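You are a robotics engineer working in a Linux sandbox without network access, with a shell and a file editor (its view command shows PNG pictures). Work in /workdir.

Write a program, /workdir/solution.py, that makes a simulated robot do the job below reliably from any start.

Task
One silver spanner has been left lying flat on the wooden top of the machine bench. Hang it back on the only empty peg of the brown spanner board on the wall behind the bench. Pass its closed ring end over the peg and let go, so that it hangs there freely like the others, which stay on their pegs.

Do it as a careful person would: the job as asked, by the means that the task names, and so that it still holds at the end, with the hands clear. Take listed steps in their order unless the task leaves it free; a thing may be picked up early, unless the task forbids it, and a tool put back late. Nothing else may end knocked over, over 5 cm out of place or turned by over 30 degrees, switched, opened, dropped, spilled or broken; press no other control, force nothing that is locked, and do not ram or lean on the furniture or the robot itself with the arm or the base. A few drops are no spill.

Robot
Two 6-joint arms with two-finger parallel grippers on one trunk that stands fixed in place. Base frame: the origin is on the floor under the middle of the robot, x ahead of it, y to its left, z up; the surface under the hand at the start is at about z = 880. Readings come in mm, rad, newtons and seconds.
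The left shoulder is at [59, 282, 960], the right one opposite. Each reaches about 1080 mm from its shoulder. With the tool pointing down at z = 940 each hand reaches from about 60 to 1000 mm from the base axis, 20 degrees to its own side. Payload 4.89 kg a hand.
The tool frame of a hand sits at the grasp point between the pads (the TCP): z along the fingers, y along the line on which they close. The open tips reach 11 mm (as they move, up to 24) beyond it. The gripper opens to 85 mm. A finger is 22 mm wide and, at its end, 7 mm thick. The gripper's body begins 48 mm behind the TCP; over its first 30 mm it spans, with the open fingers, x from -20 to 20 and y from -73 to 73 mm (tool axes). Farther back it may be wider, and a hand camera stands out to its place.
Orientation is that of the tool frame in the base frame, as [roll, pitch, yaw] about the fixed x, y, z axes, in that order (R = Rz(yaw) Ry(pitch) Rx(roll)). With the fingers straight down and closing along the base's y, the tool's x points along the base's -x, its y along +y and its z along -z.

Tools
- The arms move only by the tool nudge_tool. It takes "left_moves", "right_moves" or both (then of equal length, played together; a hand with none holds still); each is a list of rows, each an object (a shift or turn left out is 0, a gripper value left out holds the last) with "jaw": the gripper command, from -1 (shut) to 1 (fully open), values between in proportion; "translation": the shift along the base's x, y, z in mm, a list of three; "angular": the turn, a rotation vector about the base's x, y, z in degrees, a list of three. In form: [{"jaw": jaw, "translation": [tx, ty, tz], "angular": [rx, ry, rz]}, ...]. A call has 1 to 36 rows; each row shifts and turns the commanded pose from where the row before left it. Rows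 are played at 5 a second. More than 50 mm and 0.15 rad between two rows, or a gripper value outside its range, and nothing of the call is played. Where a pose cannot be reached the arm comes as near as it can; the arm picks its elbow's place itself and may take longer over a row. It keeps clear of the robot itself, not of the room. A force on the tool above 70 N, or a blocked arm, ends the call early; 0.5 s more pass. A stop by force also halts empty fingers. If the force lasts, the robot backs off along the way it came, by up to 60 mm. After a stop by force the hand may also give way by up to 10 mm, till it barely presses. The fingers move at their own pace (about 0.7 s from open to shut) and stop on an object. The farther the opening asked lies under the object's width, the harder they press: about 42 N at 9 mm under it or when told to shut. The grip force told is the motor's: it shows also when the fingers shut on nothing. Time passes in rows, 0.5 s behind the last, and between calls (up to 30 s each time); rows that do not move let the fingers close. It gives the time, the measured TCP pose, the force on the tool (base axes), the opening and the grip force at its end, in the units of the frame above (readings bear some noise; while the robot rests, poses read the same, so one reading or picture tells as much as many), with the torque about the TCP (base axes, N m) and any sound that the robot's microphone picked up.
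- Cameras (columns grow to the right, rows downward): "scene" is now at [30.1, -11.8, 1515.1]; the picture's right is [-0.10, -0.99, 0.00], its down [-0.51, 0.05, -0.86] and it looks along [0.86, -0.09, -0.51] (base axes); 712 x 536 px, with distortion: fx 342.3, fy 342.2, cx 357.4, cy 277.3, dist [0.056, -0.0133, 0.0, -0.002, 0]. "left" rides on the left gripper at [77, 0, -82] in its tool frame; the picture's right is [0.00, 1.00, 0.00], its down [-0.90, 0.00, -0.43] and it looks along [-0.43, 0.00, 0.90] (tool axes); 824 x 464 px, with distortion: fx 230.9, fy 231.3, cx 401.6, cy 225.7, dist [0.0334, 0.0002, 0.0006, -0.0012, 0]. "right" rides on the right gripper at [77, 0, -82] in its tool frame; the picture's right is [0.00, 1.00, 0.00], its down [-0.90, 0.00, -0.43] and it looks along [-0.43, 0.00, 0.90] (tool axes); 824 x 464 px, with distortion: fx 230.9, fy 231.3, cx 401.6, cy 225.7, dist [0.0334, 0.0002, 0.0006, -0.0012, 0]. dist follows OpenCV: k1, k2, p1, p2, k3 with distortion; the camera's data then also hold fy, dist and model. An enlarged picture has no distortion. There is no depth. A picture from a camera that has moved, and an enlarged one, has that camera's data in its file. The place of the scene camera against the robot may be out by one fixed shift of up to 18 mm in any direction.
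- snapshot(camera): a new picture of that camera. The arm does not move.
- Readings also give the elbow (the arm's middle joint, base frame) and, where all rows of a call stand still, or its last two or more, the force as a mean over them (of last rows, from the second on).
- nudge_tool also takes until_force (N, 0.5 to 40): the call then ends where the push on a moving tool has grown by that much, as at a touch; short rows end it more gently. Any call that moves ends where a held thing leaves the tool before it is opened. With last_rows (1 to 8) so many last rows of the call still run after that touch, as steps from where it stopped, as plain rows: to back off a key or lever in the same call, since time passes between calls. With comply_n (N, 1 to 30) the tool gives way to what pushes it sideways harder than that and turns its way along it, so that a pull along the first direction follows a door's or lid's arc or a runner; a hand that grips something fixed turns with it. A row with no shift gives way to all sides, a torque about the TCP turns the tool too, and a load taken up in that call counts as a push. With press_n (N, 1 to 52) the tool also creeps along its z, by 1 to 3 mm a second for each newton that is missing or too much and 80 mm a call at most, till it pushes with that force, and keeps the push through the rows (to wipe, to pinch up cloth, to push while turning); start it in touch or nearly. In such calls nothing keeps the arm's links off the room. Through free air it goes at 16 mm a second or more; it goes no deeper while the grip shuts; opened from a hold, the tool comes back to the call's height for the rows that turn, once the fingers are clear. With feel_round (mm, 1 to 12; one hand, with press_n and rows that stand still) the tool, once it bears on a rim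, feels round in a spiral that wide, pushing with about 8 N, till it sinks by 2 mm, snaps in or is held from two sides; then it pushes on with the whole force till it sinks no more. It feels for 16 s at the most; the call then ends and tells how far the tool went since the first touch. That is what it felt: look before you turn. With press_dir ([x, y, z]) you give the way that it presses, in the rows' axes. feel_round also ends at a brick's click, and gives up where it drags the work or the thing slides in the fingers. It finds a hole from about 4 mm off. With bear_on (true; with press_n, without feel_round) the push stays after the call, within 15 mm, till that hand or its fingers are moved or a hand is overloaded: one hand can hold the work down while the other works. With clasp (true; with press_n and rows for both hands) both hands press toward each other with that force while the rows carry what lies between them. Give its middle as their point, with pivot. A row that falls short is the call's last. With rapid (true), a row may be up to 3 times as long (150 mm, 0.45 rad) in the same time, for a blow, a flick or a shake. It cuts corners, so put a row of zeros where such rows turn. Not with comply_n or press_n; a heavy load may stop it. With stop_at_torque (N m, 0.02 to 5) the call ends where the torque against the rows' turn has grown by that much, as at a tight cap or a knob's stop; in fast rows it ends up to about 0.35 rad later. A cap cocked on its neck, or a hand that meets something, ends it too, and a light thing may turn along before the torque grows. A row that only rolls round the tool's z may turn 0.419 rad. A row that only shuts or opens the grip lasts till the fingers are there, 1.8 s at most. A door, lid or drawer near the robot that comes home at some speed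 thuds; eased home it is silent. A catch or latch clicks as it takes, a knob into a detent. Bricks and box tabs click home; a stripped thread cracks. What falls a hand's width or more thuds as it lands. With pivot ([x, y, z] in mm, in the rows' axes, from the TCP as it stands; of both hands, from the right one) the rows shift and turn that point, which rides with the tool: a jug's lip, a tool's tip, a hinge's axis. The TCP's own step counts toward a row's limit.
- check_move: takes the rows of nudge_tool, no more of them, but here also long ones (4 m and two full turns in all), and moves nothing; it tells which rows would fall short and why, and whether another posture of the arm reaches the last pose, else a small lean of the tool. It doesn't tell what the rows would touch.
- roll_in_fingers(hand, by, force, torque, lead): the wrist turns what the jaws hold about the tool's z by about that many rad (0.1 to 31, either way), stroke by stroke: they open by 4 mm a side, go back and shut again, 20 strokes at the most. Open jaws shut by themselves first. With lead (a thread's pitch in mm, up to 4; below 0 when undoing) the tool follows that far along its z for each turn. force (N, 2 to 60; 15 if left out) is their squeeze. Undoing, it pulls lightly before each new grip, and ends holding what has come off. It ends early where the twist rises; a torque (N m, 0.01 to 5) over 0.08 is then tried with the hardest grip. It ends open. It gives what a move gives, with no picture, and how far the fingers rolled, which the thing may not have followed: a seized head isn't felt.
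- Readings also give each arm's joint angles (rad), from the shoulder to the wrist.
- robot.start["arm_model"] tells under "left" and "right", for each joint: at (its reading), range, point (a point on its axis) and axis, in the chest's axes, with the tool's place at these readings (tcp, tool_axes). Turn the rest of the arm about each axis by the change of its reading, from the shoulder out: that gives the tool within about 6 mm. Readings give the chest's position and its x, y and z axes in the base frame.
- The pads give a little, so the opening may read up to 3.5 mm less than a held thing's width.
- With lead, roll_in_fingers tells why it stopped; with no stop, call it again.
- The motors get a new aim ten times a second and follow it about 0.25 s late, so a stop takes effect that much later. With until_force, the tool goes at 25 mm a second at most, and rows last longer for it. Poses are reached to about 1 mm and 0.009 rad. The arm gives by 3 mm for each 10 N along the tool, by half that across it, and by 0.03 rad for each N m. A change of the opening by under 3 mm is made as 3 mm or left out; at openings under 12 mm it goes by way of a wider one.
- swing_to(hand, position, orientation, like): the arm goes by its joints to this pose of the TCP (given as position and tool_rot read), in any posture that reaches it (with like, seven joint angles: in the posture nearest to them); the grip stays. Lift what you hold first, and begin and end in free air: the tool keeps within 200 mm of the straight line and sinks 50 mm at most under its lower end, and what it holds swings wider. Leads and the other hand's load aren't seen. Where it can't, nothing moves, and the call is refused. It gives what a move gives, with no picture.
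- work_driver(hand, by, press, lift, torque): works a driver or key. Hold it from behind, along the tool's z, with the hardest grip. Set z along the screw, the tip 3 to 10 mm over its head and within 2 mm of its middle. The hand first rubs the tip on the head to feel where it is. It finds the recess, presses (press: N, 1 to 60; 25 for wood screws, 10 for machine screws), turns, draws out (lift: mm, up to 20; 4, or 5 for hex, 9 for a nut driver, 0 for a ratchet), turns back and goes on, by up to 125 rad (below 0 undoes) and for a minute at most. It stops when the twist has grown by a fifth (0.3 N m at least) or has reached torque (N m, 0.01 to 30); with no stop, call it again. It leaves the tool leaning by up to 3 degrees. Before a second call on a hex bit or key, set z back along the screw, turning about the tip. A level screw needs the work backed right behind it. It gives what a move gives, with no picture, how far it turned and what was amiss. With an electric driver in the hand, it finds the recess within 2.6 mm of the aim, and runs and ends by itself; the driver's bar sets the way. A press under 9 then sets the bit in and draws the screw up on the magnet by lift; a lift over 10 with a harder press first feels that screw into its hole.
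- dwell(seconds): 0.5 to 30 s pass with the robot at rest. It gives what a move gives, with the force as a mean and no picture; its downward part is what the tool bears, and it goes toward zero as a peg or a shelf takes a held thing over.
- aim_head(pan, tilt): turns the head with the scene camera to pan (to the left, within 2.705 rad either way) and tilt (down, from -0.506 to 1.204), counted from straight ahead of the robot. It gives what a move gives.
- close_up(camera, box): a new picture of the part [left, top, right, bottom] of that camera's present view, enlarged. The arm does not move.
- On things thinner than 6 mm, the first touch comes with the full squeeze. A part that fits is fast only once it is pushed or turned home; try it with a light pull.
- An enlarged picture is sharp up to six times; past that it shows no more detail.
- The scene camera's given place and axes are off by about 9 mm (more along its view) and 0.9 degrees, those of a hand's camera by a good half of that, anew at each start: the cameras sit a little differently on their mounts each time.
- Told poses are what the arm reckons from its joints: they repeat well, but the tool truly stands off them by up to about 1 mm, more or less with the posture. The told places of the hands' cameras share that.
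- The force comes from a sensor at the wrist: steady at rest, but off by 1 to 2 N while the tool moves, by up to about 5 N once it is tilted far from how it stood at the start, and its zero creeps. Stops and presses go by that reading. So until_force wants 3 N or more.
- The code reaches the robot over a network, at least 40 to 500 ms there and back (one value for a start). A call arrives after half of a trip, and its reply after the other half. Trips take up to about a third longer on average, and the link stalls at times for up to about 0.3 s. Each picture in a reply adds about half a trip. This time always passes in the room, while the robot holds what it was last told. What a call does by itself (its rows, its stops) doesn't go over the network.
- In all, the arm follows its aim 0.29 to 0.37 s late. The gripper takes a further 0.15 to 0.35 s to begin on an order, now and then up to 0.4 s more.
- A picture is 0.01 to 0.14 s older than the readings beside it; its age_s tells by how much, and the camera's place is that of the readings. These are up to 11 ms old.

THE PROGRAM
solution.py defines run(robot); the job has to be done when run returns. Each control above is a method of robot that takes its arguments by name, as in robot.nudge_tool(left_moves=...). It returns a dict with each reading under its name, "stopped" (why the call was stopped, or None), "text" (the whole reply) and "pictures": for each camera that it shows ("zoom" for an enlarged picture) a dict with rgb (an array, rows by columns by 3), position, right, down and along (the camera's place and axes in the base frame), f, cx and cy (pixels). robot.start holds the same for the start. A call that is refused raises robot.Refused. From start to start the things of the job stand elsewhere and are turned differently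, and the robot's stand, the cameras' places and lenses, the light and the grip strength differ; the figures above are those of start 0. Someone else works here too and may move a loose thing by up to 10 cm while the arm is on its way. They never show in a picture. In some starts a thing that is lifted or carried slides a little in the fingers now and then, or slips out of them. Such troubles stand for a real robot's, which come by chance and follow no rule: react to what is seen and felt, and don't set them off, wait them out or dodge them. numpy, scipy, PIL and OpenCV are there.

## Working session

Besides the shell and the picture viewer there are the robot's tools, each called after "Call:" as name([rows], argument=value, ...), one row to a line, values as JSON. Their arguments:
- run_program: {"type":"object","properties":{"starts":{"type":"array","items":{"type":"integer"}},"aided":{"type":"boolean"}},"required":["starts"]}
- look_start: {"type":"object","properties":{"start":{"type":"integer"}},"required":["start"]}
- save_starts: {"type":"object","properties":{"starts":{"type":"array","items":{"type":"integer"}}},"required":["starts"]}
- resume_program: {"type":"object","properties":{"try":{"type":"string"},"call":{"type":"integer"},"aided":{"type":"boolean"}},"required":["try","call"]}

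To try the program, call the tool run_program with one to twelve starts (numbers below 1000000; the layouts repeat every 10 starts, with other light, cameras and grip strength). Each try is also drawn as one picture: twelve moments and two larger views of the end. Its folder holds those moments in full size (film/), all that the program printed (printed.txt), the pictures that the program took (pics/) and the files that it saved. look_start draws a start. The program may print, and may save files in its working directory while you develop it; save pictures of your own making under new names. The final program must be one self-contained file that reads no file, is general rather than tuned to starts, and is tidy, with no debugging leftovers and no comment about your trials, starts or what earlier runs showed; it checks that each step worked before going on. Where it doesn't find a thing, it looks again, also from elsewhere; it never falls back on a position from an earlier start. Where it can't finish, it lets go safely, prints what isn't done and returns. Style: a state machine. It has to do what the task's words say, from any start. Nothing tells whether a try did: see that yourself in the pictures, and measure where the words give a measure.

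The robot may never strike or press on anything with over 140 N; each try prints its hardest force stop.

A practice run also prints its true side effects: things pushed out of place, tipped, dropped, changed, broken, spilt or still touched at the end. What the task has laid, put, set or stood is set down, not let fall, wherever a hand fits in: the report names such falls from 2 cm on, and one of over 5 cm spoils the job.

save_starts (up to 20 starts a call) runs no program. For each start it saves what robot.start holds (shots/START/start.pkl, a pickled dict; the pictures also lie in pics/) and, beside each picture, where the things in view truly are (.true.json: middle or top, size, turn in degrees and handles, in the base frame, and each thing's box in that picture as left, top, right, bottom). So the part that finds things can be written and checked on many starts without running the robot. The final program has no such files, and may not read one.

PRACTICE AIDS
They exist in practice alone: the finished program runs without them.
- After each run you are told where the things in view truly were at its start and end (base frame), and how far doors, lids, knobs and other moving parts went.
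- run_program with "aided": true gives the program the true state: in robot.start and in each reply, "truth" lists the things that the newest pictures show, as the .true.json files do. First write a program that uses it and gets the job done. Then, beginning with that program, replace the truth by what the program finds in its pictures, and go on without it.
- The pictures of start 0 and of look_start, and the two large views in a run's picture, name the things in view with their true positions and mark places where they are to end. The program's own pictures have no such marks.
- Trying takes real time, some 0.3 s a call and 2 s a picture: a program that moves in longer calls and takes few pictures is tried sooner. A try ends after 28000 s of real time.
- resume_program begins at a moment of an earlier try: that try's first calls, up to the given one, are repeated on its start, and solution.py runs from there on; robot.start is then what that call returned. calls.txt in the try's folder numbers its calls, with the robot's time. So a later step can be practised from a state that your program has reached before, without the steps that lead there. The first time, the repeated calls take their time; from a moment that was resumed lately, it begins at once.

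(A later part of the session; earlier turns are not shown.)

```bash
cd /workdir; sed -n 1,480p main.py
```

```text
"""Hang the loose spanner on the empty peg of the spanner board.

Lengths are in mm and poses are 4 x 4 matrices in the robot's base frame, unless named otherwise.

Bench frame:   origin on the floor under the middle of the board's face, x into the wall, z up.
Spanner frame: origin in the middle of the ring, x from the jaw toward the ring, z through the ring
               and away from the viewer.
"""
import collections
import itertools

import cv2
import numpy as np
from scipy import ndimage
from scipy.spatial.transform import Rotation

# ------------------------------------------------------------------ the workplace, in the bench frame

BENCH_TOP, BENCH_FRONT = 880.0, -715.0
BOARD_HALF_WIDTH, BOARD_BOTTOM, BOARD_TOP = 350.0, 1200.0, 1580.0
PEG_ROOTS = np.array([[0.0, y, 1539.5] for y in np.linspace(295, -300, 8)])
PEG_AXIS = np.array([-np.cos(np.radians(10)), 0.0, np.sin(np.radians(10))])    # from root to tip
PEG_LENGTH, PEG_RADIUS = 50.0, 2.5
HANG_DEPTH = 27.0                                   # how far from the peg's tip the ring is left

# What is bolted in place: boxes (x0, x1, y0, y1, z0, z1) and rods (end, end, radius).
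MACHINE_BOXES = np.array([
    (-588, -308, -120, 80, 880, 915),               # press: foot
    (-575, -421, -97, 57, 880, 930),                # press: work ring
    (-578, -548, -140, 100, 880, 891),              # press: front bolts
    (-348, -318, -140, 100, 880, 891),              # press: rear bolts
    (-398, -303, -55, 15, 880, 1220),               # press: column
    (-533, -388, -65, 25, 1120, 1222),              # press: head
    (-478, -428, -80, -62, 1145, 1195),             # press: lever boss
    (-515, -481, -38, -2, 1050, 1305),              # press: ram
    (-558, -340, -655, -345, 880, 1086),            # bath
    (-576, -340, -655, -345, 880, 945),             # bath: controls
    (-538, -508, -670, -330, 880, 891),             # bath: front bolts
    (-388, -358, -670, -330, 880, 891),             # bath: rear bolts
    (-550, -521, -565, -435, 880, 1128),            # bath: handle
    (-560, -190, -1300, -748, 880, 1250),           # oven
    (-640, 0, 342, 620, 880, 1620),                 # drill press
    (0, 100, -3000, 3000, 0, 3000),                 # wall and board
    (-70, 100, -3000, 3000, 1595, 1720),            # cable duct
    (-300, 100, -3000, 3000, 1740, 3000),           # shelf
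], float)
MACHINE_RODS = [
    ((-453, -83, 1170), (-453, -63, 1170), 16),     # press: lever hub
    ((-453, -88, 1170), (-383, -88, 1326), 8),      # press: lever
    ((-383, -88, 1326), (-320, -88, 1475), 15),     # press: lever grip
]
# Where loose things stand or hang; the hand enters these only after a close look.
CROWDED_BOXES = np.array([
    (-715, 0, -3000, 3000, 0, 975),                 # on the bench
    (-320, -150, -780, -580, 880, 1060),            # behind the bath
    (-52, 0, -350, 350, 1200, 1580),                # on the board
], float)
# Middles of the patches that are searched for the spanner.
SEARCH_SPOTS = np.array([(-560, -200, 880), (-370, -230, 880), (-170, -220, 880), (-170, 100, 880),
                         (-170, -520, 880), (-640, -560, 880), (-560, 170, 880), (-450, -500, 1086)], float)
# From where the camera looks at a place: bearing in degrees, distance aside, height.
SEARCH_STANCES = np.array([(60, 110, 370), (180, 110, 370), (300, 110, 370)])
CLOSE_STANCES = np.array([(0, 0, 240), (180, 140, 240), (270, 140, 240), (0, 140, 240), (90, 140, 240)])
# Open places to set it down on, and places between the machines where it can be turned upright.
OPEN_SPOTS = np.array([(-240, -260, 880), (-220, -320, 880), (-200, -400, 880), (-200, -160, 880)], float)
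TURNING_SPOTS = np.array([(-420, -220, 880), (-420, -260, 880), (-350, -220, 880), (-350, -260, 880)], float)
ROBOT_BOXES = np.array([(-150, 120, -230, 230, 0, 1060), (-120, 100, -100, 100, 0, 1620)], float)

# ------------------------------------------------------------------ the spanner and the hand

RING_OUTER, RING_INNER, HALF_THICK = 12.9, 7.8, 3.5
SHANK_HALF_WIDTH = 6.2
SPANNER_MIDDLE = np.array([-83.0, 0.0, 0.0])
SPANNER_AXIS = np.linspace((0, 0, 0), (-167, 0, 0), 8)      # from the ring to the jaw
FINGERTIP = 24.2                                    # beyond the TCP, when nearly shut
FULL_OPENING, NOTHING_HELD = 85.0, 2.5
HOVER = 125.0                                       # fingertips this far over a grasp clear the bench
DRAG_LENGTH = 45.0
FAINT, PLAIN = 0.08, 0.33                           # the least likeness of a spanner, and one beyond doubt
HUNG = 0.15                                         # the least evidence of a shank below a peg
UP = np.array([0.0, 0.0, 1.0])


class Setback(Exception):
    """A step did not work out."""


# ------------------------------------------------------------------ geometry

def unit(v):
    return v / np.linalg.norm(v, axis=-1, keepdims=True)


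def pose(position=(0, 0, 0), turn=(0, 0, 0)):
    """Poses from positions and rotation vectors in degrees."""
    position, turn = np.broadcast_arrays(np.asarray(position, float), np.asarray(turn, float))
    out = np.zeros(position.shape[:-1] + (4, 4))
    matrices = Rotation.from_rotvec(np.radians(turn).reshape(-1, 3)).as_matrix()
    out[..., :3, :3] = matrices.reshape(position.shape + (3,))
    out[..., :3, 3], out[..., 3, 3] = position, 1
    return out


def pose_from_axes(position, x, z):
    """The pose with this z axis whose x axis is as near to x as it can be."""
    z = unit(np.asarray(z, float))
    y = unit(np.cross(z, x))
    out = np.eye(4)
    out[:3] = np.column_stack([np.cross(y, z), y, z, position])
    return out


def place(frame, points):
    """Points given in a frame (or in each of many frames), in the frame's parent."""
    points = np.asarray(points, float)
    origin = frame[..., :3, 3] if points.ndim == 1 else frame[..., None, :3, 3]
    return points @ np.swapaxes(frame[..., :3, :3], -1, -2) + origin


def shifted(frame, shift):
    return pose(shift) @ frame


def difference(a, b):
    """Shift and rotation vector (rad) that take pose a to pose b."""
    turn = b[..., :3, :3] @ np.swapaxes(a[..., :3, :3], -1, -2)
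    return b[..., :3, 3] - a[..., :3, 3], Rotation.from_matrix(turn).as_rotvec()


def box_distance(points, boxes):
    """Signed distance of each point to the nearest box."""
    nearest, axes = np.full(points.shape[:-1], np.inf), np.moveaxis(points, -1, 0)
    for box in boxes:
        beyond = np.array([np.maximum(low - axis, axis - high) for axis, (low, high) in zip(axes, box.reshape(-1, 2))])
        outside = np.sqrt((np.maximum(beyond, 0) ** 2).sum(axis=0))
        nearest = np.minimum(nearest, outside + np.minimum(beyond.max(axis=0), 0))
    return nearest


def machine_distance(points):
    """Distance of points in the bench frame to the nearest fixed machine."""
    nearest = box_distance(points, MACHINE_BOXES)
    for a, b, radius in MACHINE_RODS:
        a, along = np.array(a, float), np.subtract(b, a, dtype=float)
        share = np.clip((points - a) @ along / (along @ along), 0, 1)
        nearest = np.minimum(nearest, np.linalg.norm(points - a - share[..., None] * along, axis=-1) - radius)
    return nearest


def climb(score, start, spread, rounds=12, samples=160):
    """Maximise a score that takes many parameter rows at once (cross-entropy method)."""
    random = np.random.default_rng(0)
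    best = mean = np.asarray(start, float)
    spread = np.asarray(spread, float)
    cover = np.eye(len(best))
    for _ in range(rounds):
        trials = mean + spread * random.multivariate_normal(np.zeros(len(best)), cover, samples)
        trials[0] = best
        elite = trials[np.argsort(score(trials))[-samples // 8:]]
        steps = (elite - mean) / np.maximum(spread, 1e-9)
        cover = 0.3 * cover + 0.7 * steps.T @ steps / len(elite)
        best, mean = elite[-1], elite.mean(axis=0)
    return best


# ------------------------------------------------------------------ pictures

class View:
    """A picture with its camera, corrected by the camera's mount error if that is known."""

    def __init__(self, picture, mount=np.eye(4), finger_line=np.inf):
        self.rgb = picture["rgb"]
        self.pose = pose_from_axes(picture["position"], picture["right"], picture["along"]) @ mount
        self.focal = np.array([picture["f"], picture.get("fy", picture["f"])])
        self.centre = np.array([picture["cx"], picture["cy"]]) - 0.5
        self.dist = np.array(picture.get("dist", np.zeros(5)), float)
        self.finger_line = finger_line              # below this slope the fingers hide the scene
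        self.edge_fields = {}

    @property
    def origin(self):
        return self.pose[:3, 3]

    def project(self, points):
        """Pixels of points, and whether the picture shows them."""
        local = (points - self.origin) @ self.pose[:3, :3]
        depth = np.maximum(local[..., 2], 1e-3)
        x, y = np.clip(local[..., 0] / depth, -3, 3), np.clip(local[..., 1] / depth, -3, 3)
        k1, k2, p1, p2, k3 = self.dist
        r2 = x * x + y * y
        gain = 1 + r2 * (k1 + r2 * (k2 + r2 * k3))
        u = (x * gain + 2 * p1 * x * y + p2 * (r2 + 2 * x * x)) * self.focal[0] + self.centre[0]
        v = (y * gain + p1 * (r2 + 2 * y * y) + 2 * p2 * x * y) * self.focal[1] + self.centre[1]
        rows, columns = self.rgb.shape[:2]
        seen = ((local[..., 2] > 1) & (r2 < 4) & (y < self.finger_line)
                & (u > 1) & (u < columns - 2) & (v > 1) & (v < rows - 2))
        return np.stack([u, v], axis=-1), seen

    def rays(self, pixels):
        """Unit directions, in the camera's own axes, through pixels."""
        flat = (np.asarray(pixels, float).reshape(-1, 1, 2) - self.centre) / self.focal
        flat = cv2.undistortPoints(flat, np.eye(3), self.dist)[:, 0]
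        return unit(np.column_stack([flat, np.ones(len(flat))]))

    def sample(self, image, points):
        """An image's values where points appear (zero where they don't), and where they do."""
        pixels, seen = self.project(points)
        flat = np.where(seen[..., None], pixels, -9).reshape(-1, 2).astype(np.float32)
        count = len(flat)
        sheet = np.pad(flat, ((0, -count % 1024), (0, 0))).reshape(-1, 1024, 2)
        values = cv2.remap(image, sheet, None, cv2.INTER_LINEAR).reshape(sheet.size // 2, -1)[:count]
        return values.reshape(seen.shape + image.shape[2:]), seen

    def box_round(self, points):
        """The box to enlarge so that these points are in the picture."""
        pixels = self.project(np.reshape(points, (-1, 3)))[0]
        size = np.array(self.rgb.shape[1::-1])
        low, high = np.clip(pixels.min(axis=0), 0, size), np.clip(pixels.max(axis=0), 0, size)
        span = size * np.clip(((high - low) / size).max(), 0.2, 1)
        corner = np.clip((low + high - span) / 2, 0, size - span)
        return [int(value) for value in (*corner, *(corner + span))]

    def pixel_size(self, point):
        return (point - self.origin) @ self.pose[:3, 2] / self.focal[0]

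    def warmth(self, blur=1.0):
        """Log ratio of red to blue: high on wood, board and red paint, low on pale and grey things."""
        rgb = cv2.GaussianBlur(self.rgb.astype(np.float32), (0, 0), blur) + 6
        return np.log(rgb[..., 0] / rgb[..., 2])

    def edges(self, points, tangents, blur=0):
        """How clearly (-1 to 1) an edge runs through each point along its tangent, and which are seen."""
        if 0 not in self.edge_fields:
            self.edge_fields[0] = edge_field(self.rgb)
        if blur not in self.edge_fields:
            self.edge_fields[blur] = cv2.GaussianBlur(self.edge_fields[0], (0, 0), blur)
        field, seen = self.sample(self.edge_fields[blur], points)
        step = self.project(points + tangents)[0] - self.project(points)[0]
        du, dv = step[..., 0], step[..., 1]
        response = field[..., 0] * (dv * dv - du * du) - field[..., 1] * 2 * du * dv
        return response / (du * du + dv * dv + 1e-9), seen


def edge_field(rgb):
    """Sharp colour edges as doubled-angle vectors whose length saturates toward 1."""
    image = np.log(cv2.GaussianBlur(rgb.astype(np.float32), (0, 0), 0.9) + 20)
    image -= cv2.GaussianBlur(image, (0, 0), 4)
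    gx, gy = (cv2.Sobel(image, cv2.CV_32F, dx, 1 - dx) / 8 for dx in (1, 0))
    strength = np.sqrt((gx * gx + gy * gy).mean(axis=2))
    scale = 1 / (strength * (strength + 0.03) + 1e-9)
    return np.dstack([(gx * gx - gy * gy).mean(axis=2) * scale, (2 * gx * gy).mean(axis=2) * scale])


class Outline:
    """The sharp edges of a thing, in named parts; each part has rows of a point and its tangent."""

    def __init__(self, two_faced=False, **parts):
        self.two_faced = two_faced                  # the edges are those of whichever face a camera sees
        self.points, self.tangents = np.hsplit(np.vstack(list(parts.values())), 2)
        names = np.repeat(list(parts), [len(rows) for rows in parts.values()])
        self.parts = {name: names == name for name in parts}

    def response(self, view, frames, blur):
        """The edge response at each point for each frame, and how far the view counts there (0 to 1)."""
        weight = 1.0
        if self.two_faced:
            facing = (unit(frames[..., :3, 3] - view.origin) * frames[..., :3, 2]).sum(axis=-1, keepdims=True)
            frames = np.where(facing[..., None] < 0, frames @ HALF_ROLL, frames)
            weight = np.clip(5 * abs(facing) - 0.5, 0, 1)       # seen edge-on, any line would fit
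        tangents = self.tangents @ np.swapaxes(frames[..., :3, :3], -1, -2)
        response, seen = view.edges(place(frames, self.points), tangents, blur)
        return response * weight, seen * weight

    def score(self, views, frames, slack=0.0):
        """The mean edge response for each frame, if edges may be off by about a slack."""
        middle = np.mean(np.reshape(frames[..., :3, 3], (-1, 3)), axis=0)
        blurs = [round(2 * min(slack / abs(view.pixel_size(middle)), 20)) / 2 for view in views]
        return np.mean([self.response(view, frames, blur)[0].mean(axis=-1) for view, blur in zip(views, blurs)], axis=0)

    def best(self, views, frames, slack):
        return frames[np.argmax(self.score(views, frames, slack))]

    def fit(self, views, guess, spread, pivot):
        """Refine a pose by shifts (mm) and turns about the pivot (degrees) of about the given spread."""
        def frames(rows):
            return guess @ pose(pivot) @ pose(rows[..., :3], rows[..., 3:]) @ pose(-np.asarray(pivot))

        def score(rows):
            unlikely = ((rows / np.maximum(spread, 1e-9))[:, 3:] ** 2).sum(axis=1)
            return self.score(views, frames(rows), 0.45 * share * max(spread[:2])) - 0.0005 * unlikely

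        best, spread = np.zeros(6), np.array(spread, float)
        for share in (1, 0.45, 0.2):
            best = climb(score, best, spread * np.repeat([share, share ** 0.5], 3), rounds=10)
        return frames(best)

    def clarity(self, views, frame):
        """The mean edge response of each part, as far as it is in the pictures."""
        response, seen = np.sum([self.response(view, frame, 0) for view in views], axis=0)
        return {name: response[part].sum() / max(seen[part].sum(), part.sum() / 2) for name, part in self.parts.items()}


def line(a, b, count):
    points = np.linspace(a, b, count)
    return np.hstack([points, np.tile(unit(points[-1] - points[0]), (count, 1))])


def twin_lines(*lines):
    """Lines and their mirror images across the plane y = 0."""
    rows = np.vstack([line(*one) for one in lines])
    return np.vstack([rows, rows * (1, -1, 1, 1, -1, 1)])


def circle(radius, z, count):
    angles = np.linspace(0, 2 * np.pi, count, endpoint=False)
    cos, sin, zero = np.cos(angles), np.sin(angles), np.zeros(count)
    return np.column_stack([radius * cos, radius * sin, zero + z, -sin, cos, zero])


def bolt_tab(x, outer, inner):
    """The three free edges of a tab by which a machine is bolted to the bench."""
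    z = BENCH_TOP + 2.5
    return np.vstack([line((x - 13, outer, z), (x + 13, outer, z), 12),
                      *(line((x + side, outer, z), (x + side, inner, z), 7) for side in (-15.3, 15.3))])


def grid(*axes):
    """All combinations of the values, one to a row."""
    return np.array(list(itertools.product(*axes)), float)


HALF_ROLL = pose(turn=(180, 0, 0))
UPRIGHT = pose_from_axes(np.zeros(3), UP, (1, 0, 0))        # of a hanging spanner, in the bench frame
OPEN_PADS = Outline(                                # in the tool frame
    sides=twin_lines(((11, 49.25, -24), (11, 49.25, 5), 24), ((11, 44.1, -24), (11, 44.1, 5), 24),
                     ((-10.75, 42.6, -24), (-10.75, 42.6, 5), 24)),
    ends=twin_lines(((-5, 42.6, 11.15), (5, 42.6, 11.15), 8), ((11, 45, 8.05), (11, 48.5, 8.05), 6),
                    ((11, 44.7, -26), (11, 48.2, -26), 6), ((6.95, 44.7, -26), (6.95, 48.2, -26), 6)))
FIXTURES = Outline(                                 # in the bench frame
    work_ring=np.vstack([circle(77, 930, 60), circle(64.3, 930, 60)]) + (-498, -20, 0, 0, 0, 0),
    press_bolts=np.vstack([bolt_tab(-563, -140, -126), bolt_tab(-333, -140, -126)]),
    bath_bolts=np.vstack([bolt_tab(-523, -330, -344), bolt_tab(-373, -330, -344)]))
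SPANNER = Outline(
    two_faced=True,
    ring=np.vstack([circle(RING_OUTER, -HALF_THICK, 36), circle(RING_INNER, -HALF_THICK, 28)]),
    shank=twin_lines(((-17, 4.7, -2.5), (-146, 4.7, -2.5), 26), ((-19, 6.2, -1), (-144, 6.2, -1), 14)),
    label=twin_lines(((-59.6, 1, -2.5), (-59.6, 3.5, -2.5), 3), ((-80, 1, -2.5), (-80, 3.5, -2.5), 3)),
    jaw=twin_lines(((-152, 12.4, -2), (-177, 12.4, -2), 8), ((-164, 8.3, -2), (-177, 8.3, -2), 5),
                   ((-161, 1, -2.5), (-161, 7, -2.5), 3), ((-148.5, 8, -2), (-148.5, 11, -2), 2)))
SPANNER.parts["arcs"] = SPANNER.parts["ring"] & (abs(SPANNER.tangents[:, 0]) < 0.72)    # across the shank's way


# ------------------------------------------------------------------ finding the board and its pegs

def board_outline(margin, count):
    """Points round the board's outline, a margin outside it, in the bench frame; one row a side."""
    half, low, high = BOARD_HALF_WIDTH + margin, BOARD_BOTTOM - margin, BOARD_TOP + margin
    corners = np.array([(0, -half, low), (0, half, low), (0, half, high), (0, -half, high)])
    share = np.linspace(0.06, 0.94, count)[:, None]
    return np.stack([a + share * (b - a) for a, b in zip(corners, np.roll(corners, -1, axis=0))])


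def board_contrast(view, brown, frames, margin, count):
    """For each frame and side of the board: brown just inside the outline, and not outside (0 to 1)."""
    (inner, seen_in), (outer, seen_out) = (
        view.sample(brown, place(frames, board_outline(m, count).reshape(-1, 3))) for m in (-margin, margin))
    return ((inner - outer) * (seen_in & seen_out)).reshape(-1, 4, count).mean(axis=2)


def brown_mask(view):
    """How brown each pixel is (0 to 1); the gaps that hung tools leave in brown areas are filled."""
    rgb = cv2.GaussianBlur(view.rgb.astype(np.float32), (0, 0), 0.7)
    warm, chroma = view.warmth(0.7) > 0.55, rgb[..., 0] - rgb[..., 2]
    brown = np.clip(chroma / np.maximum(cv2.dilate(chroma * warm, np.ones((7, 7))), 45), 0, 1)
    brown *= cv2.dilate(warm.astype(np.uint8), np.ones((5, 5)))
    return np.maximum(brown, ndimage.binary_erosion(ndimage.binary_fill_holes(brown > 0.5), iterations=2))


def board_score(contrast):
    """One of the upright sides may be hidden, so the weaker one counts little."""
    bottom, left, top, right = np.moveaxis(contrast, -1, 0)
    return bottom + top + np.maximum(left, right) + 0.25 * np.minimum(left, right)


def fit_board(view, guess, spread, margins):
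    """Refine a bench frame on the board's outline; returns it and the contrast of each side.

    The fit may also raise and tilt the board a little, which stands for the camera's own errors.
    """
    brown, spread = brown_mask(view), np.array(spread, float)
    middle = pose((0, 0, (BOARD_BOTTOM + BOARD_TOP) / 2))

    def frames(rows):
        return guess @ middle @ pose(rows[..., :3], rows[..., 3:]) @ np.linalg.inv(middle)

    def score(rows):
        unlikely = ((rows / spread)[:, 2:5] ** 2).sum(axis=1)
        return board_score(board_contrast(view, soft, frames(rows), margin, 30)) - 0.01 * unlikely

    best = np.zeros(6)
    for margin in margins:
        soft = cv2.GaussianBlur(brown, (0, 0), max(0.7, 0.8 * margin / view.pixel_size(place(guess @ middle, UP))))
        best = climb(score, best, spread * margin / margins[0], rounds=15)
    return frames(best * (1, 1, 0, 0, 0, 1)), board_contrast(view, brown, frames(best)[None], 3 * margins[-1], 30)[0]


def find_board(view):
    """A rough bench frame from a picture of the head's camera, or None."""
    ranges, bearings = grid(np.arange(650, 1500, 30), np.radians(np.arange(-80, 80, 1.5))).T
    origins = np.column_stack([ranges * np.cos(bearings), ranges * np.sin(bearings), 0 * ranges])
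    brown, guesses = cv2.GaussianBlur(brown_mask(view), (0, 0), 4), []
    for heading in range(-72, 73, 8):
        frames = pose(origins, (0, 0, heading))
        scores = board_score(board_contrast(view, brown, frames, 25, 9))
        guesses.append((scores.max(), frames[np.argmax(scores)]))
    guesses.sort(key=lambda guess: -guess[0])
    fits = [fit_board(view, guess, (25, 25, 12, 0.7, 0.7, 4), (12, 6, 2.5)) for _, guess in guesses[:6]]
    frame, (bottom, left, top, right) = max(fits, key=lambda fit: board_score(fit[1]))
    return frame if min(bottom, top, max(left, right)) > 0.35 else None


def hung_evidence(view, bench):
    """For each peg, how clearly the two edges of a shank run down below it (nan if out of sight)."""
    drop = np.linspace(25, 115, 30)
    aside, half_width = np.hsplit(grid(np.arange(-9, 9.1, 0.5), np.arange(4, 10, 0.5)), 2)
    evidence = []
    for root in PEG_ROOTS:
        ring = root + (PEG_LENGTH - HANG_DEPTH) * PEG_AXIS
        sides = []
        for sign in (-1, 1):
            offsets = np.stack(np.broadcast_arrays(0.0, aside + sign * half_width, -drop), axis=-1)
            response, seen = view.edges(place(bench, ring + offsets), UP)
            sides.append(response.mean(axis=1) if seen.mean() > 0.9 else np.nan)
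        evidence.append(np.max(np.minimum(*sides)))
    return np.array(evidence)


def find_peg_tip(view, expected, within):
    """The direction in which the peg's pale end face is seen, near where it is expected."""
    size = view.pixel_size(expected)
    blue = np.log(view.rgb[..., 2].astype(np.float32) + 20)
    radius = PEG_RADIUS / size
    blobs = cv2.GaussianBlur(blue, (0, 0), 0.55 * radius) - cv2.GaussianBlur(blue, (0, 0), 1.1 * radius)
    rows, columns = np.indices(blue.shape)
    u, v = view.project(expected)[0]
    blobs[np.hypot(columns - u, rows - v) > within / size] = -1
    row, column = np.unravel_index(np.argmax(blobs), blobs.shape)
    if blobs[row, column] < 0.15:
        raise Setback("the peg's tip is not to be seen")
    near = np.hypot(columns - column, rows - row) < 1.6 * radius
    face = near & (blue > (blue[row, column] + np.percentile(blue[near], 25)) / 2)
    return view.pose[:3, :3] @ view.rays([columns[face].mean(), rows[face].mean()])[0]


def meet(origins, directions):
    """The point nearest to several rays, and its greatest distance from them."""
    across = [np.eye(3) - np.outer(d, d) for d in directions]
    point = np.linalg.solve(sum(across), sum(a @ o for a, o in zip(across, origins)))
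    return point, max(np.linalg.norm(a @ (point - o)) for a, o in zip(across, origins))


# ------------------------------------------------------------------ finding the spanner

def likeness(views, spanner, bench):
    """How well the views bear out a spanner at a pose: PLAIN or more if it lies open to view, 0 if not at all.

    In between, it may be a spanner that is on edge or partly hidden, or some other straight thing.
    """
    parts, on_bench = SPANNER.clarity(views, spanner), place(np.linalg.inv(bench) @ spanner, SPANNER_AXIS)
    weakest = min(parts["arcs"], parts["shank"], parts["jaw"])
    lies = on_bench[:, 2].min() > BENCH_TOP - 12 and on_bench[:, 0].mean() > BENCH_FRONT
    shows = parts["ring"] > 0.22 and parts["shank"] > 0.35
    solid = weakest < PLAIN and np.median(machine_distance(on_bench)) < 0
    return max(weakest, 0.01) if lies and shows and not solid else 0.0


def find_bars(view, spot, count=7):
    """The ends of the clearest straight edges of about a shank's length, as seen on the spot's level."""
    along, aside = np.arange(-330, 330, 5), np.arange(-330, 330)
    plane = grid(along, aside, [HALF_THICK]).reshape(len(along), len(aside), 3)
```

```bash
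cd /workdir; sed -n 480,960p main.py
```

```text
    plane = grid(along, aside, [HALF_THICK]).reshape(len(along), len(aside), 3)
    peaks = []
    for frame in pose(spot, np.outer(np.arange(0, 180, 2), UP)):
        points = place(frame, plane)
        response = ndimage.uniform_filter1d(view.edges(points, frame[:3, 0], 0.5)[0], 22, axis=0, mode="constant")
        score = response - np.maximum(np.roll(response, 29, axis=0), np.roll(response, -29, axis=0)).clip(0)
        found = (score > 0.25) & (score == ndimage.maximum_filter(score, 25))
        peaks += [(value, point, frame[:3, 0]) for value, point in zip(score[found], points[found])]
    bars = []
    for _, middle, direction in sorted(peaks, key=lambda peak: -peak[0]):
        if len(bars) < count and all(np.linalg.norm(middle - ends.mean(axis=0)) > 35 for ends in bars):
            bars.append(middle + np.outer((-55, 55), direction))
    return bars


def lift_bar(ends, view, others):
    """Where along its lines of sight a bar may be: on the level, or where the other views have an edge too."""
    heights = grid(*[np.arange(-2.5, 170, 2.5)] * 2)
    rays = view.origin - ends
    bars = ends + heights[..., None] * rays / rays[:, 2:]
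    points = np.linspace(bars[:, 0], bars[:, 1], 16, axis=1)
    tangents = unit(bars[:, 1:] - bars[:, :1])
    score = np.mean([other.edges(points, tangents, 1)[0].mean(axis=1) for other in others], axis=0)
    score -= 0.0003 * heights.min(axis=1)
    lifted = [ends]
    while len(lifted) < 4 and score.max() > 0.2:
        lifted.append(bars[np.argmax(score)])
        score[abs(heights - heights[np.argmax(score)]).max(axis=1) < 10] = 0
    return lifted


def detect_spanner(views, spot, bench):
    """Search views of a spot for the spanner, however it lies; returns the best likeness and its pose."""
    slide, turn, roll = grid(np.arange(-39, 40, 3), (0, 180), np.arange(0, 180, 30)).T
    about_bar = pose(np.outer(slide, (1, 0, 0)), np.outer(turn, UP)) @ pose(turn=np.outer(roll, (1, 0, 0)))
    about_bar = np.concatenate([shifted(about_bar, (0, aside, 0)) for aside in (-5, 0, 5)]) @ pose(-SPANNER_MIDDLE)
    guesses = []
    for view in views:
        for ends in find_bars(view, spot):
            for a, b in lift_bar(ends, view, [other for other in views if other is not view]):
                bar = pose_from_axes((a + b) / 2, b - a, np.cross(b - a, np.cross(b - a, UP)))
                guesses.append(SPANNER.best(views, bar @ about_bar, 1.5))
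    guesses.sort(key=lambda guess: -SPANNER.score(views, guess, 1.5))
    fits = [SPANNER.fit(views, guess, (3, 3, 3, 12, 2.5, 1.5), SPANNER_MIDDLE) for guess in guesses[:6]]
    return max([(likeness(views, fit, bench), fit) for fit in fits], key=lambda found: found[0], default=(0.0, None))


def at_rest(views, spanner):
    """The spanner with its frame's z axis downward; fitted anew as exactly level if it lies about flat on the bench."""
    spanner = spanner if spanner[2, 2] < 0 else spanner @ HALF_ROLL
    if abs(place(spanner, SPANNER_AXIS)[:, 2] - BENCH_TOP - HALF_THICK).max() > 8 or abs(spanner[2, 1]) > 0.4:
        return spanner
    middle = np.append(place(spanner, SPANNER_MIDDLE)[:2], BENCH_TOP + HALF_THICK)
    level = pose_from_axes(middle, spanner[:3, 0], -UP) @ pose(-SPANNER_MIDDLE)
    return SPANNER.fit(views, level, (2, 2, 0, 0, 0, 1), SPANNER_MIDDLE)


class Clutter:
    """The loose things round the spanner: the space that looks pale, not like wood or paint, in every view."""

    CELL, REACH, HEIGHT = 2.0, 170, 110

    def __init__(self, views, spanner, wood_warmth):
        spot = np.append(place(spanner, SPANNER_MIDDLE)[:2], BENCH_TOP)
        self.corner = spot + (-self.REACH, -self.REACH, self.CELL)
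        across, up = np.arange(0, 2 * self.REACH, self.CELL), np.arange(0, self.HEIGHT, self.CELL)
        cells = self.corner + np.stack(np.meshgrid(across, across, up, indexing="ij"), axis=-1)
        filled, witnessed = np.ones(cells.shape[:3], bool), np.zeros(cells.shape[:3], bool)
        for view in views:
            pale = ndimage.binary_opening(view.warmth(1.2) < wood_warmth - 0.42, iterations=2)
            pale, seen = view.sample(fill_small_holes(pale, 45 / view.pixel_size(spot)).astype(np.float32), cells)
            filled &= (pale > 0.5) | ~seen
            witnessed |= seen
        from_above = place(np.linalg.inv(pose_from_axes(spanner[:3, 3], spanner[:3, 0], UP)), cells[:, :, 0])
        shadow = np.array([(-150, 0, -9, 9), (-16, 16, -16, 16), (-183, -146, -15, 15)])
        filled[:, :, 0] &= witnessed[:, :, 0] & (box_distance(from_above[..., :2], shadow) > 0)
        filled = np.logical_and.accumulate(filled, axis=2)      # things stand on the bench
        filled[0, 0, 0] = True
        self.field = ndimage.distance_transform_edt(~filled, sampling=self.CELL) - self.CELL / 2

    def distance(self, points):
        index = np.moveaxis((points - self.corner) / self.CELL, -1, 0)
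        index[2] = np.maximum(index[2], 0)
        return ndimage.map_coordinates(self.field, index, order=1, cval=np.inf)


def fill_small_holes(mask, width):
    holes, _ = ndimage.label(ndimage.binary_fill_holes(mask) & ~mask)
    return mask | ((holes > 0) & (np.bincount(holes.ravel())[holes] < width ** 2))


# ------------------------------------------------------------------ the arm

def hand_spheres(opening):
    """Spheres (x, y, z, radius) in the tool frame that cover the hand."""
    half = opening / 2
    finger = [(x, half + y, z, 1) for x in (-10, 0, 10) for y in (1, 6.5) for z in (FINGERTIP - 1, 15, -12)]
    finger += [(x, half + 13, z, 1) for x in (-7, 7) for z in (14, 4, -6, -16)]
    finger += [(x, half + 7.5, z, 7) for x in (-13, 13) for z in (-22, -35, -48)]
    finger += [(x, y, z, 7.5) for x in (-7, 7) for y, z in np.linspace((half + 27, -28), (62, -75), 6)]
    body = [(0, 0, -68, 22), (0, 0, -100, 42), (0, 0, -130, 41), (0, 0, -160, 41),
            (80, 0, -102, 22), (52, 0, -118, 12), (-42, 0, -97, 21), (-42, 0, -117, 21)]
    finger = np.array(finger, float)
    return np.vstack([finger, finger * (1, -1, 1, 1), body])


def spanner_spheres(held):
    """Spheres in the tool frame that cover a held spanner."""
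    return np.column_stack([place(held, SPANNER_AXIS), np.full(len(SPANNER_AXIS), 15)])


class Kinematics:
    """One arm's forward and inverse kinematics, for many rows of joint angles at once."""

    JOINTS = [0, 1, 3, 4, 5, 6]                     # the readings hold one joint that never moves

    def __init__(self, start, side):
        model = start["arm_model"][side]
        chest = np.eye(4)
        chest[:3] = np.column_stack([*start["chest axes"], start["chest position"]])
        self.rest = np.array(model["at"])[self.JOINTS]
        self.points = place(chest, np.array(model["point"])[self.JOINTS])
        self.axes = unit(np.array(model["axis"])[self.JOINTS] @ chest[:3, :3].T)
        self.rest_tool = chest @ pose_from_axes(model["tcp"], model["tool_axes"][0], model["tool_axes"][2])
        self.limits = np.array(model["range"])[self.JOINTS] + (0.025, -0.025)
        self.limits[2, 0] = 0.2                     # keep off the stretched elbow
        self.limits[4] = np.sort(np.sign(self.rest[4]) * np.array([0.35, np.pi - 0.35]))    # and the flat wrist
        self.link_spheres = self.cover_links()

    def cover_links(self):
        """For each link between shoulder and flange, spheres that cover it in the rest posture."""
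        _, shoulder, elbow, wrist1, wrist2, flange = self.points
        inward = unit(wrist2 - wrist1)
        inner_elbow = elbow + inward * ((shoulder - elbow) @ inward)
        back = -self.rest_tool[:3, 2]
        wrist3 = flange + back * ((wrist2 - flange) @ back)

        def chain(a, b, radius, count):
            return np.column_stack([np.linspace(a, b, count), np.full(count, radius)])

        return {1: np.vstack([chain((shoulder + inner_elbow) / 2, inner_elbow, 62, 4),
                              chain(inner_elbow + 20 * inward, elbow, 66, 4)]),
                2: np.vstack([chain(elbow, wrist1, 50, 9), chain(wrist1 - 25 * inward, wrist1 + 40 * inward, 46, 3)]),
                3: chain(wrist2 - 25 * unit(wrist3 - wrist2), wrist3, 45, 5),
                4: chain(wrist3 + 25 * back, flange - 20 * back, 42, 7)}

    def links(self, joints):
        """How each link is moved from its rest posture."""
        moved, out = np.eye(4), []
        for i, (point, axis) in enumerate(zip(self.points, self.axes)):
            moved = moved @ pose(point, np.degrees(joints[..., i, None] - self.rest[i]) * axis) @ pose(-point)
            out.append(moved)
        return out

    def tool(self, joints):
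        return self.links(joints)[-1] @ self.rest_tool

    def spheres(self, joints, on_tool):
        """Centres and radii of the spheres of the links and of those on the tool, and each one's link."""
        links = self.links(joints)
        groups = [(links[i], spheres, i) for i, spheres in self.link_spheres.items()]
        groups.append((links[-1] @ self.rest_tool, on_tool, 5))
        return (np.concatenate([place(frame, spheres[:, :3]) for frame, spheres, _ in groups], axis=-2),
                np.concatenate([spheres[:, 3] for _, spheres, _ in groups]),
                np.concatenate([np.full(len(spheres), i) for _, spheres, i in groups]))

    def solve(self, tools):
        """Joint angles for tool poses, with elbow and wrist as in the rest posture, and which are in reach."""
        joints = np.tile(self.rest, (len(tools), 1))
        for _ in range(60):
            links = self.links(joints)
            now = links[-1] @ self.rest_tool
            miss = np.hstack([tools[:, :3, 3] - now[:, :3, 3], 250 * (tools[:, :3, 2] - now[:, :3, 2])])
            columns = []
            for link, point, axis in zip(links[:5], self.points, self.axes):
                axis = link[:, :3, :3] @ axis
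                columns.append(np.hstack([np.cross(axis, now[:, :3, 3] - place(link, point)),
                                          250 * np.cross(axis, now[:, :3, 2])]))
            rows = np.stack(columns, axis=1)
            step = np.linalg.solve(rows @ rows.swapaxes(1, 2) + 100 * np.eye(5), rows @ miss[..., None])[..., 0]
            step *= 0.2 / np.maximum(abs(step).max(axis=1, keepdims=True), 0.2)
            joints[:, :5] = np.clip(joints[:, :5] + step, *self.limits[:5].T)
        roll = (difference(now, tools)[1] * (links[-1][:, :3, :3] @ self.axes[5])).sum(axis=1)
        joints[:, 5] = (joints[:, 5] + roll + np.pi) % (2 * np.pi) - np.pi
        rolls_there = (joints[:, 5] > self.limits[5, 0]) & (joints[:, 5] < self.limits[5, 1])
        return joints, (np.linalg.norm(miss, axis=1) < 0.5) & rolls_there


class Arm:
    """One arm with its hand and camera: looks, and moves that keep clear of the workplace."""

    def __init__(self, robot, side, bench):
        self.robot, self.side, self.bench = robot, side, bench
        self.kinematics = Kinematics(robot.start, side)
        self.read(robot.start)
        self.told_camera = np.linalg.inv(self.tool) @ View(robot.start["pictures"][side]).pose
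        self.mount = np.eye(4)
        self.held = None                            # the spanner's pose in the tool frame, while gripped
        self.margin = 50.0                          # room to keep in passing; less once the bench is measured
        now, other = robot.dwell(seconds=0.5), "left" if side == "right" else "right"
        self.read(now)
        self.other_arm = Kinematics(robot.start, other).spheres(
            np.array(now[f"{other}_joint angles"])[Kinematics.JOINTS], np.array([(0, 0, 0, 60), (0, 0, -90, 100)]))[:2]

    def read(self, reply):
        self.tool = pose(reply[f"{self.side}_position"],
                         Rotation.from_euler("xyz", reply[f"{self.side}_tool_rot"]).as_rotvec(degrees=True))
        self.joints = np.array(reply[f"{self.side}_joint angles"])[Kinematics.JOINTS]
        self.opening = reply[f"{self.side}_grip_width"]

    # --- the camera

    @property
    def camera(self):
        """The camera's pose in the tool frame."""
        return self.told_camera @ self.mount

    @property
    def finger_line(self):
        """The slope, in the camera's axes, below which the fingers hide the scene."""
        _, down, along = place(np.linalg.inv(self.camera), (14, 0, FINGERTIP))
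        return down / along

    def close_up(self, points):
        """An enlarged view that takes in these points."""
        whole = View(self.robot.start["pictures"][self.side])
        whole.pose = self.tool @ self.camera
        picture = self.robot.close_up(camera=self.side, box=whole.box_round(points))["pictures"]["zoom"]
        return View(picture, self.mount, self.finger_line)

    def calibrate(self):
        """Learn how the camera sits on its mount from where it sees the open fingers; tells whether it could."""
        self.set_opening(FULL_OPENING)
        view = self.close_up(place(self.tool, grid((-25, 25), (-64, 64), (-26, 15))))
        view.finger_line = np.inf
        steps = np.arange(-18, 18.1, 1.5)
        tool = OPEN_PADS.best([view], view.pose @ np.linalg.inv(self.camera) @ pose(grid(steps, steps, steps)), 0.7)
        tool = OPEN_PADS.fit([view], tool, (1, 1, 1, 0.4, 0.4, 0.4), (5, 0, -8))
        if OPEN_PADS.score([view], tool) < 0.5:
            return False
        self.mount = np.linalg.inv(tool @ self.told_camera) @ view.pose
        return True

    # --- room to move

    def clearance(self, joints, crowded=True, opening=None):
        """The least room between the arm and everything else, with the hand as it is or empty at an opening.

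        If the crowded places do not count, the hand alone may enter them.
        """
        on_tool = hand_spheres(self.opening if opening is None else opening)
        if self.held is not None and opening is None:
            on_tool = np.vstack([on_tool, spanner_spheres(self.held)])
        centres, radii, link = self.kinematics.spheres(joints, on_tool)
        on_bench = place(np.linalg.inv(self.bench), centres)
        room, kept_out = machine_distance(on_bench), crowded | (link < 5)
        room[..., kept_out] = np.minimum(room[..., kept_out], box_distance(on_bench[..., kept_out, :], CROWDED_BOXES))
        room[..., link > 1] = np.minimum(room, box_distance(centres, ROBOT_BOXES))[..., link > 1]
        least = (room - radii).min(axis=-1)
        bulky = (link > 2) & (radii > 10)
        others = [self.other_arm, (centres[..., link == 1, :], radii[link == 1])]
        for other_centres, other_radii in others:
            gaps = np.linalg.norm(centres[..., bulky, None, :] - other_centres[..., None, :, :], axis=-1)
            least = np.minimum(least, (gaps - radii[bulky, None] - other_radii).min(axis=(-1, -2)))
        return least

    def passable(self, a, b, ends, end_room):
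        """Whether the straight joint paths from rows a to rows b keep their margin, less near tight ends."""
        a, b = np.broadcast_arrays(np.atleast_2d(a), np.atleast_2d(b))
        path = np.linspace(a, b, int(abs(b - a)[:, :5].max() / 0.04) + 12, axis=1)
        from_ends = np.linalg.norm(self.kinematics.tool(path)[..., None, :3, 3] - ends, axis=-1)
        wanted = np.minimum(self.margin, (end_room - 3 + 0.12 * from_ends).min(axis=-1))
        return (self.clearance(path) >= wanted).all(axis=1)

    def route(self, start, goal):
        """Joint waypoints that lead from the start to the goal, or None.

        Clear ways are grown from both ends, through ever more scattered postures, until two of them meet.
        """
        both = np.array([start, goal])
        ends = (self.kinematics.tool(both)[:, :3, 3], self.clearance(both))
        if self.passable(start, goal, *ends)[0]:
            return [goal]
        random, trees = np.random.default_rng(0), ([[start]], [[goal]])
        for scatter in (0.1, 0.2, 0.35, 0.5) * 3:
            tips = [np.array([way[-1] for way in tree]) for tree in trees]
            a, b = (random.choice(rows, 300) for rows in tips)
            vias = a + random.beta(0.7, 0.7, (300, 1)) * (b - a) + random.normal(0, scatter, (300, 6))
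            vias = np.clip(vias, *self.kinematics.limits.T)
            vias = vias[self.clearance(vias) >= self.margin]
            if not len(vias):
                continue
            tool_way = np.linalg.norm(self.kinematics.tool(vias)[:, None, :3, 3] - ends[0], axis=-1)
            detour = (np.linalg.norm(vias[:, None] - both, axis=-1) + tool_way / 150).sum(axis=1)
            vias = vias[np.argsort(detour)][np.unique(np.geomspace(1, len(vias), 60).astype(int)) - 1]
            grown = []
            for tree, rows in zip(trees, tips):
                nearest = np.linalg.norm((vias[:, None] - rows)[..., :5], axis=-1).argmin(axis=1)
                clear = self.passable(rows[nearest], vias, *ends)
                grown.append([tree[i] + [via] if good else None for i, via, good in zip(nearest, vias, clear)])
                tree += [way for way in grown[-1] if way]
            for out, back in zip(*grown):
                if out and back:
                    return self.shortened(out + back[-2::-1], ends)
        return None

    def shortened(self, waypoints, ends):
        """The waypoints after the first, without those that can be passed by."""
        kept, at = [], 0
        while at < len(waypoints) - 1:
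            at += 1 + np.flatnonzero(np.r_[True, self.passable(waypoints[at], waypoints[at + 1:], *ends)[1:]])[-1]
            kept.append(waypoints[at])
        return kept

    # --- moves

    def play(self, rows, **stops):
        """Play rows and let the arm settle; tells whether a touch ended them early."""
        opening = self.opening
        reply = self.robot.nudge_tool(**{f"{self.side}_moves": rows + [{}, {}]}, **stops)
        self.read(reply)
        if self.held is not None and (self.opening < NOTHING_HELD or abs(self.opening - opening) > 2.5):
            raise Setback("the spanner has slipped in the fingers")
        if reply["stopped"] and not stops:
            raise Setback(f"the arm was stopped: {reply['stopped']}")
        return bool(reply["stopped"])

    def follow(self, path, step, **stops):
        """Follow a dense path of poses, at most a step a row, easing in and out."""
        shift, turn = difference(path[:-1], path[1:])
        effort = np.maximum(np.linalg.norm(shift, axis=1) / step, np.linalg.norm(turn, axis=1) / 0.11)
        done = np.r_[0, np.cumsum(effort)]
        count = int(done[-1]) + 3
        pace = np.minimum(np.minimum(np.arange(count) + 1, count - np.arange(count)), 3)
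        marks = np.searchsorted(done, done[-1] * np.cumsum(pace) / pace.sum()).clip(0, len(path) - 1)
        marks[-1] = len(path) - 1
        for chunk in np.array_split(marks, (count + 33) // 34):
            poses = np.concatenate([[self.tool], path[chunk]])
            rows = [{"translation": shift.tolist(), "angular": np.degrees(turn).tolist()}
                    for shift, turn in zip(*difference(poses[:-1], poses[1:]))]
            if self.play(rows, **stops):
                return True
        return False

    def straight(self, goal, step=20.0, **stops):
        """Move the tool in a straight line; tells whether a touch ended the move early."""
        shift, turn = difference(self.tool, goal)
        share = np.linspace(0, 1, 400)[:, None]
        path = pose(turn=share * np.degrees(turn)) @ self.tool
        path[:, :3, 3] = self.tool[:3, 3] + share * shift
        return self.follow(path, step, **stops)

    def settle_at(self, goal, **stops):
        """Move to a nearby pose as exactly as the arm can."""
        for _ in range(3):
            shift, turn = difference(self.tool, goal)
            if np.linalg.norm(shift) < 0.6 and np.linalg.norm(turn) < 0.007:
                return
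            if self.straight(goal, 8.0, **stops):
                raise Setback("the hand met something")
        if np.linalg.norm(difference(self.tool, goal)[0]) > 3:
            raise Setback("the hand does not get where it should")

    def travel(self, goal, rise=0.0):
        """Go to these joint angles, after a straight rise if one is asked; tells whether there is a clear route."""
        lead_in = shifted(self.tool, np.outer(np.arange(0, rise, 0.5), UP))
        start = self.kinematics.solve(lead_in[-1:])[0][0] if rise else self.joints
        route = self.route(start, goal)
        for waypoint in route or ():
            leg = self.kinematics.tool(np.linspace(start, waypoint, 600))
            self.follow(np.concatenate([lead_in, leg]), np.repeat([16.0, 32.0], [len(lead_in), len(leg) - 1]))
            if abs(self.joints - waypoint).max() > 0.15:
                raise Setback("the arm did not reach its waypoint")
            start, lead_in = self.joints, lead_in[:0]
        return route is not None

    def travel_to_any(self, tools, room=None, rise=0.0):
        """Go to the nearest of these tool poses that is in reach and clear; tells whether there is one."""
        joints, in_reach = self.kinematics.solve(tools)
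        joints = joints[in_reach & (self.clearance(joints) >= (self.margin if room is None else room))]
        order = np.argsort(np.linalg.norm((joints - self.joints) * (2, 2, 2, 1, 1, 1), axis=1))
        return any(self.travel(goal, rise) for goal in joints[order[:2]])

    def look(self, eye, target, tops=None):
        """Bring the camera to the eye, with the target above the fingers; tells whether it could.

        The tops are the directions that may be up in the picture; any will do if none are given.
        """
        if tops is None:
            around = pose_from_axes(eye, (0.3, 0.9, 0.3), target - eye)
            tops = (around @ pose(turn=np.outer(np.arange(0, 360, 20), UP)))[:, :3, 0]
        gazes = np.array([pose_from_axes(eye, top, target - eye) for top in tops])
        return self.travel_to_any(gazes @ pose(turn=(0, 8, 0)) @ pose(-self.camera[:3, 3]))

    def withdraw(self, direction):
        """Move straight in a direction until the hand is out of the crowded places."""
        goals = shifted(self.tool, np.outer(np.arange(0, 160, 10), direction))
        joints, in_reach = self.kinematics.solve(goals)
        room = np.where(np.logical_and.accumulate(in_reach), self.clearance(joints), -np.inf)
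        steps = np.argmax(np.minimum(room, 20))
        if steps and self.straight(goals[steps], 6.0, until_force=15):
            raise Setback("the hand met something on its way out")

    # --- the fingers

    def set_opening(self, opening, rows=1):
        """Move the fingers to an opening, spread over so many rows."""
        self.held = None
        widths = np.linspace(self.opening, opening, rows + 1)[1:]
        self.play([{"jaw": float(np.clip(2 * width / FULL_OPENING - 1, -1, 1))} for width in widths] + [{}, {}])


# ------------------------------------------------------------------ planning

Grasp = collections.namedtuple("Grasp", "held opening")
Drag = collections.namedtuple("Drag", "tool shift")


def plan_hanging(arm, peg_tip, held):
    """The tool pose that has the ring of a spanner held this way well on the peg, or None."""
    tilts = grid((0, -6, 6, -10, 10, -14, 14), (0, -5, 5), (0, -4, 4, -8, 8, -12, 12, -16, 16))
    ring = place(np.linalg.inv(arm.bench), peg_tip) - HANG_DEPTH * PEG_AXIS
    tools = arm.bench @ pose(ring, tilts * UP) @ pose(turn=tilts * (1, 1, 0)) @ UPRIGHT @ np.linalg.inv(held)
    joints, in_reach = arm.kinematics.solve(shifted(tools, 3 * UP))
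    usable = in_reach & (arm.clearance(joints, crowded=False, opening=2 * SHANK_HALF_WIDTH) > 8)
    cost = abs(tilts) @ (1, 2, 1) + 80 * np.maximum(0.38 - joints[:, 2], 0) + 2 * abs(joints[:, 5] - arm.joints[5])
    return tools[np.argmin(np.where(usable, cost, np.inf))] if usable.any() else None


def ring_in_sight(arm, held):
    """Whether the hand's camera sees most of the ring of a spanner held this way."""
    _, down, along = place(np.linalg.inv(arm.camera) @ held, [(6, 0, 0), (-6, 0, 0)]).T
    return held[0, 0] > 0 and down[0] / along[0] > -0.92 and down[1] / along[1] < arm.finger_line


def room_for_hand(arm, tools, opening, clutter):
    """For each tool pose, the least room between the hand and the things on the bench."""
    spheres = hand_spheres(opening)
    centres = place(tools, spheres[:, :3])
    machines = machine_distance(place(np.linalg.inv(arm.bench), centres))
    room = (np.minimum(machines, clutter.distance(centres)) - spheres[:, 3]).min(axis=1)
    return np.where((centres[..., 2] - spheres[:, 3]).min(axis=1) > BENCH_TOP - 1.5, room, -np.inf)


def can_come_down(arm, tools, opening):
    """For each tool pose, whether the arm can lower its hand straight down to it."""
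    ways = shifted(np.reshape(tools, (-1, 1, 4, 4)), np.outer(np.linspace(5, HOVER, 6), UP))
    joints, in_reach = arm.kinematics.solve(ways.reshape(-1, 4, 4))
    joints = joints.reshape(len(ways), -1, 6)
    able = in_reach.reshape(len(ways), -1).all(axis=1) & (abs(np.diff(joints, axis=1)).max(axis=(1, 2)) < 0.5)
    able[able] = arm.clearance(joints[able, -1], opening=opening) > 4
    able[able] = arm.clearance(joints[able], crowded=False, opening=opening).min(axis=1) > 0.7
    return able


def failed_before(tools, failures):
    """For each tool pose, how many earlier failures were at about that pose."""
    gaps = [difference(failure, tools) for failure in failures]
    return sum((np.linalg.norm(shift, axis=1) < 18) & (np.linalg.norm(turn, axis=1) < 0.25) for shift, turn in gaps)


def plan_grasp(arm, spanner, clutter, peg_tip, failures):
    """The grasp across the shank, with room for the fingers, that best suits the hanging; or None."""
    along, flip, tilt, lean = grid(np.arange(28, 136, 4), (0, 180), (0, -10, 10, -20, 20, -35, 35), (0, -5, 5)).T
    zero = np.zeros_like(along)
    turns = pose(turn=np.outer(flip, UP)) @ pose(turn=np.column_stack([lean, tilt, zero]))
    rough = spanner @ pose(np.column_stack([-along, zero, zero])) @ turns @ pose(-FINGERTIP * UP)
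    in_reach = arm.kinematics.solve(rough)[1]
    dislike = 0.025 * abs(along - 96) + 0.12 * abs(tilt) + 0.3 * abs(lean) + 5 * failed_before(rough, failures)
    support = 5 * UP * (place(spanner, SPANNER_AXIS)[:, 2].min() > BENCH_TOP + 20)     # it lies on a machine
    options = []
    for gaps in itertools.product((2.2, 3.2, 4.5, 6), repeat=2):
        opening = 2 * SHANK_HALF_WIDTH + sum(gaps)
        raised = 11 * abs(np.sin(np.radians(tilt))) + (opening / 2 + 7) * abs(np.sin(np.radians(lean)))
        tips = np.column_stack([-along, zero + (gaps[1] - gaps[0]) / 2, HALF_THICK - raised])
        tools = pose(tips) @ turns @ pose(-FINGERTIP * UP)
        room = np.minimum(room_for_hand(arm, shifted(spanner @ tools, support), opening, clutter), min(gaps))
        worth = 4 * np.log(np.maximum(room, 0.1)) + 0.05 * sum(gaps) - dislike
        options += [(worth[i], i, tools[i], opening) for i in np.flatnonzero(in_reach & (room > 0.8))]

    best, best_worth, judged = None, -np.inf, set()
```

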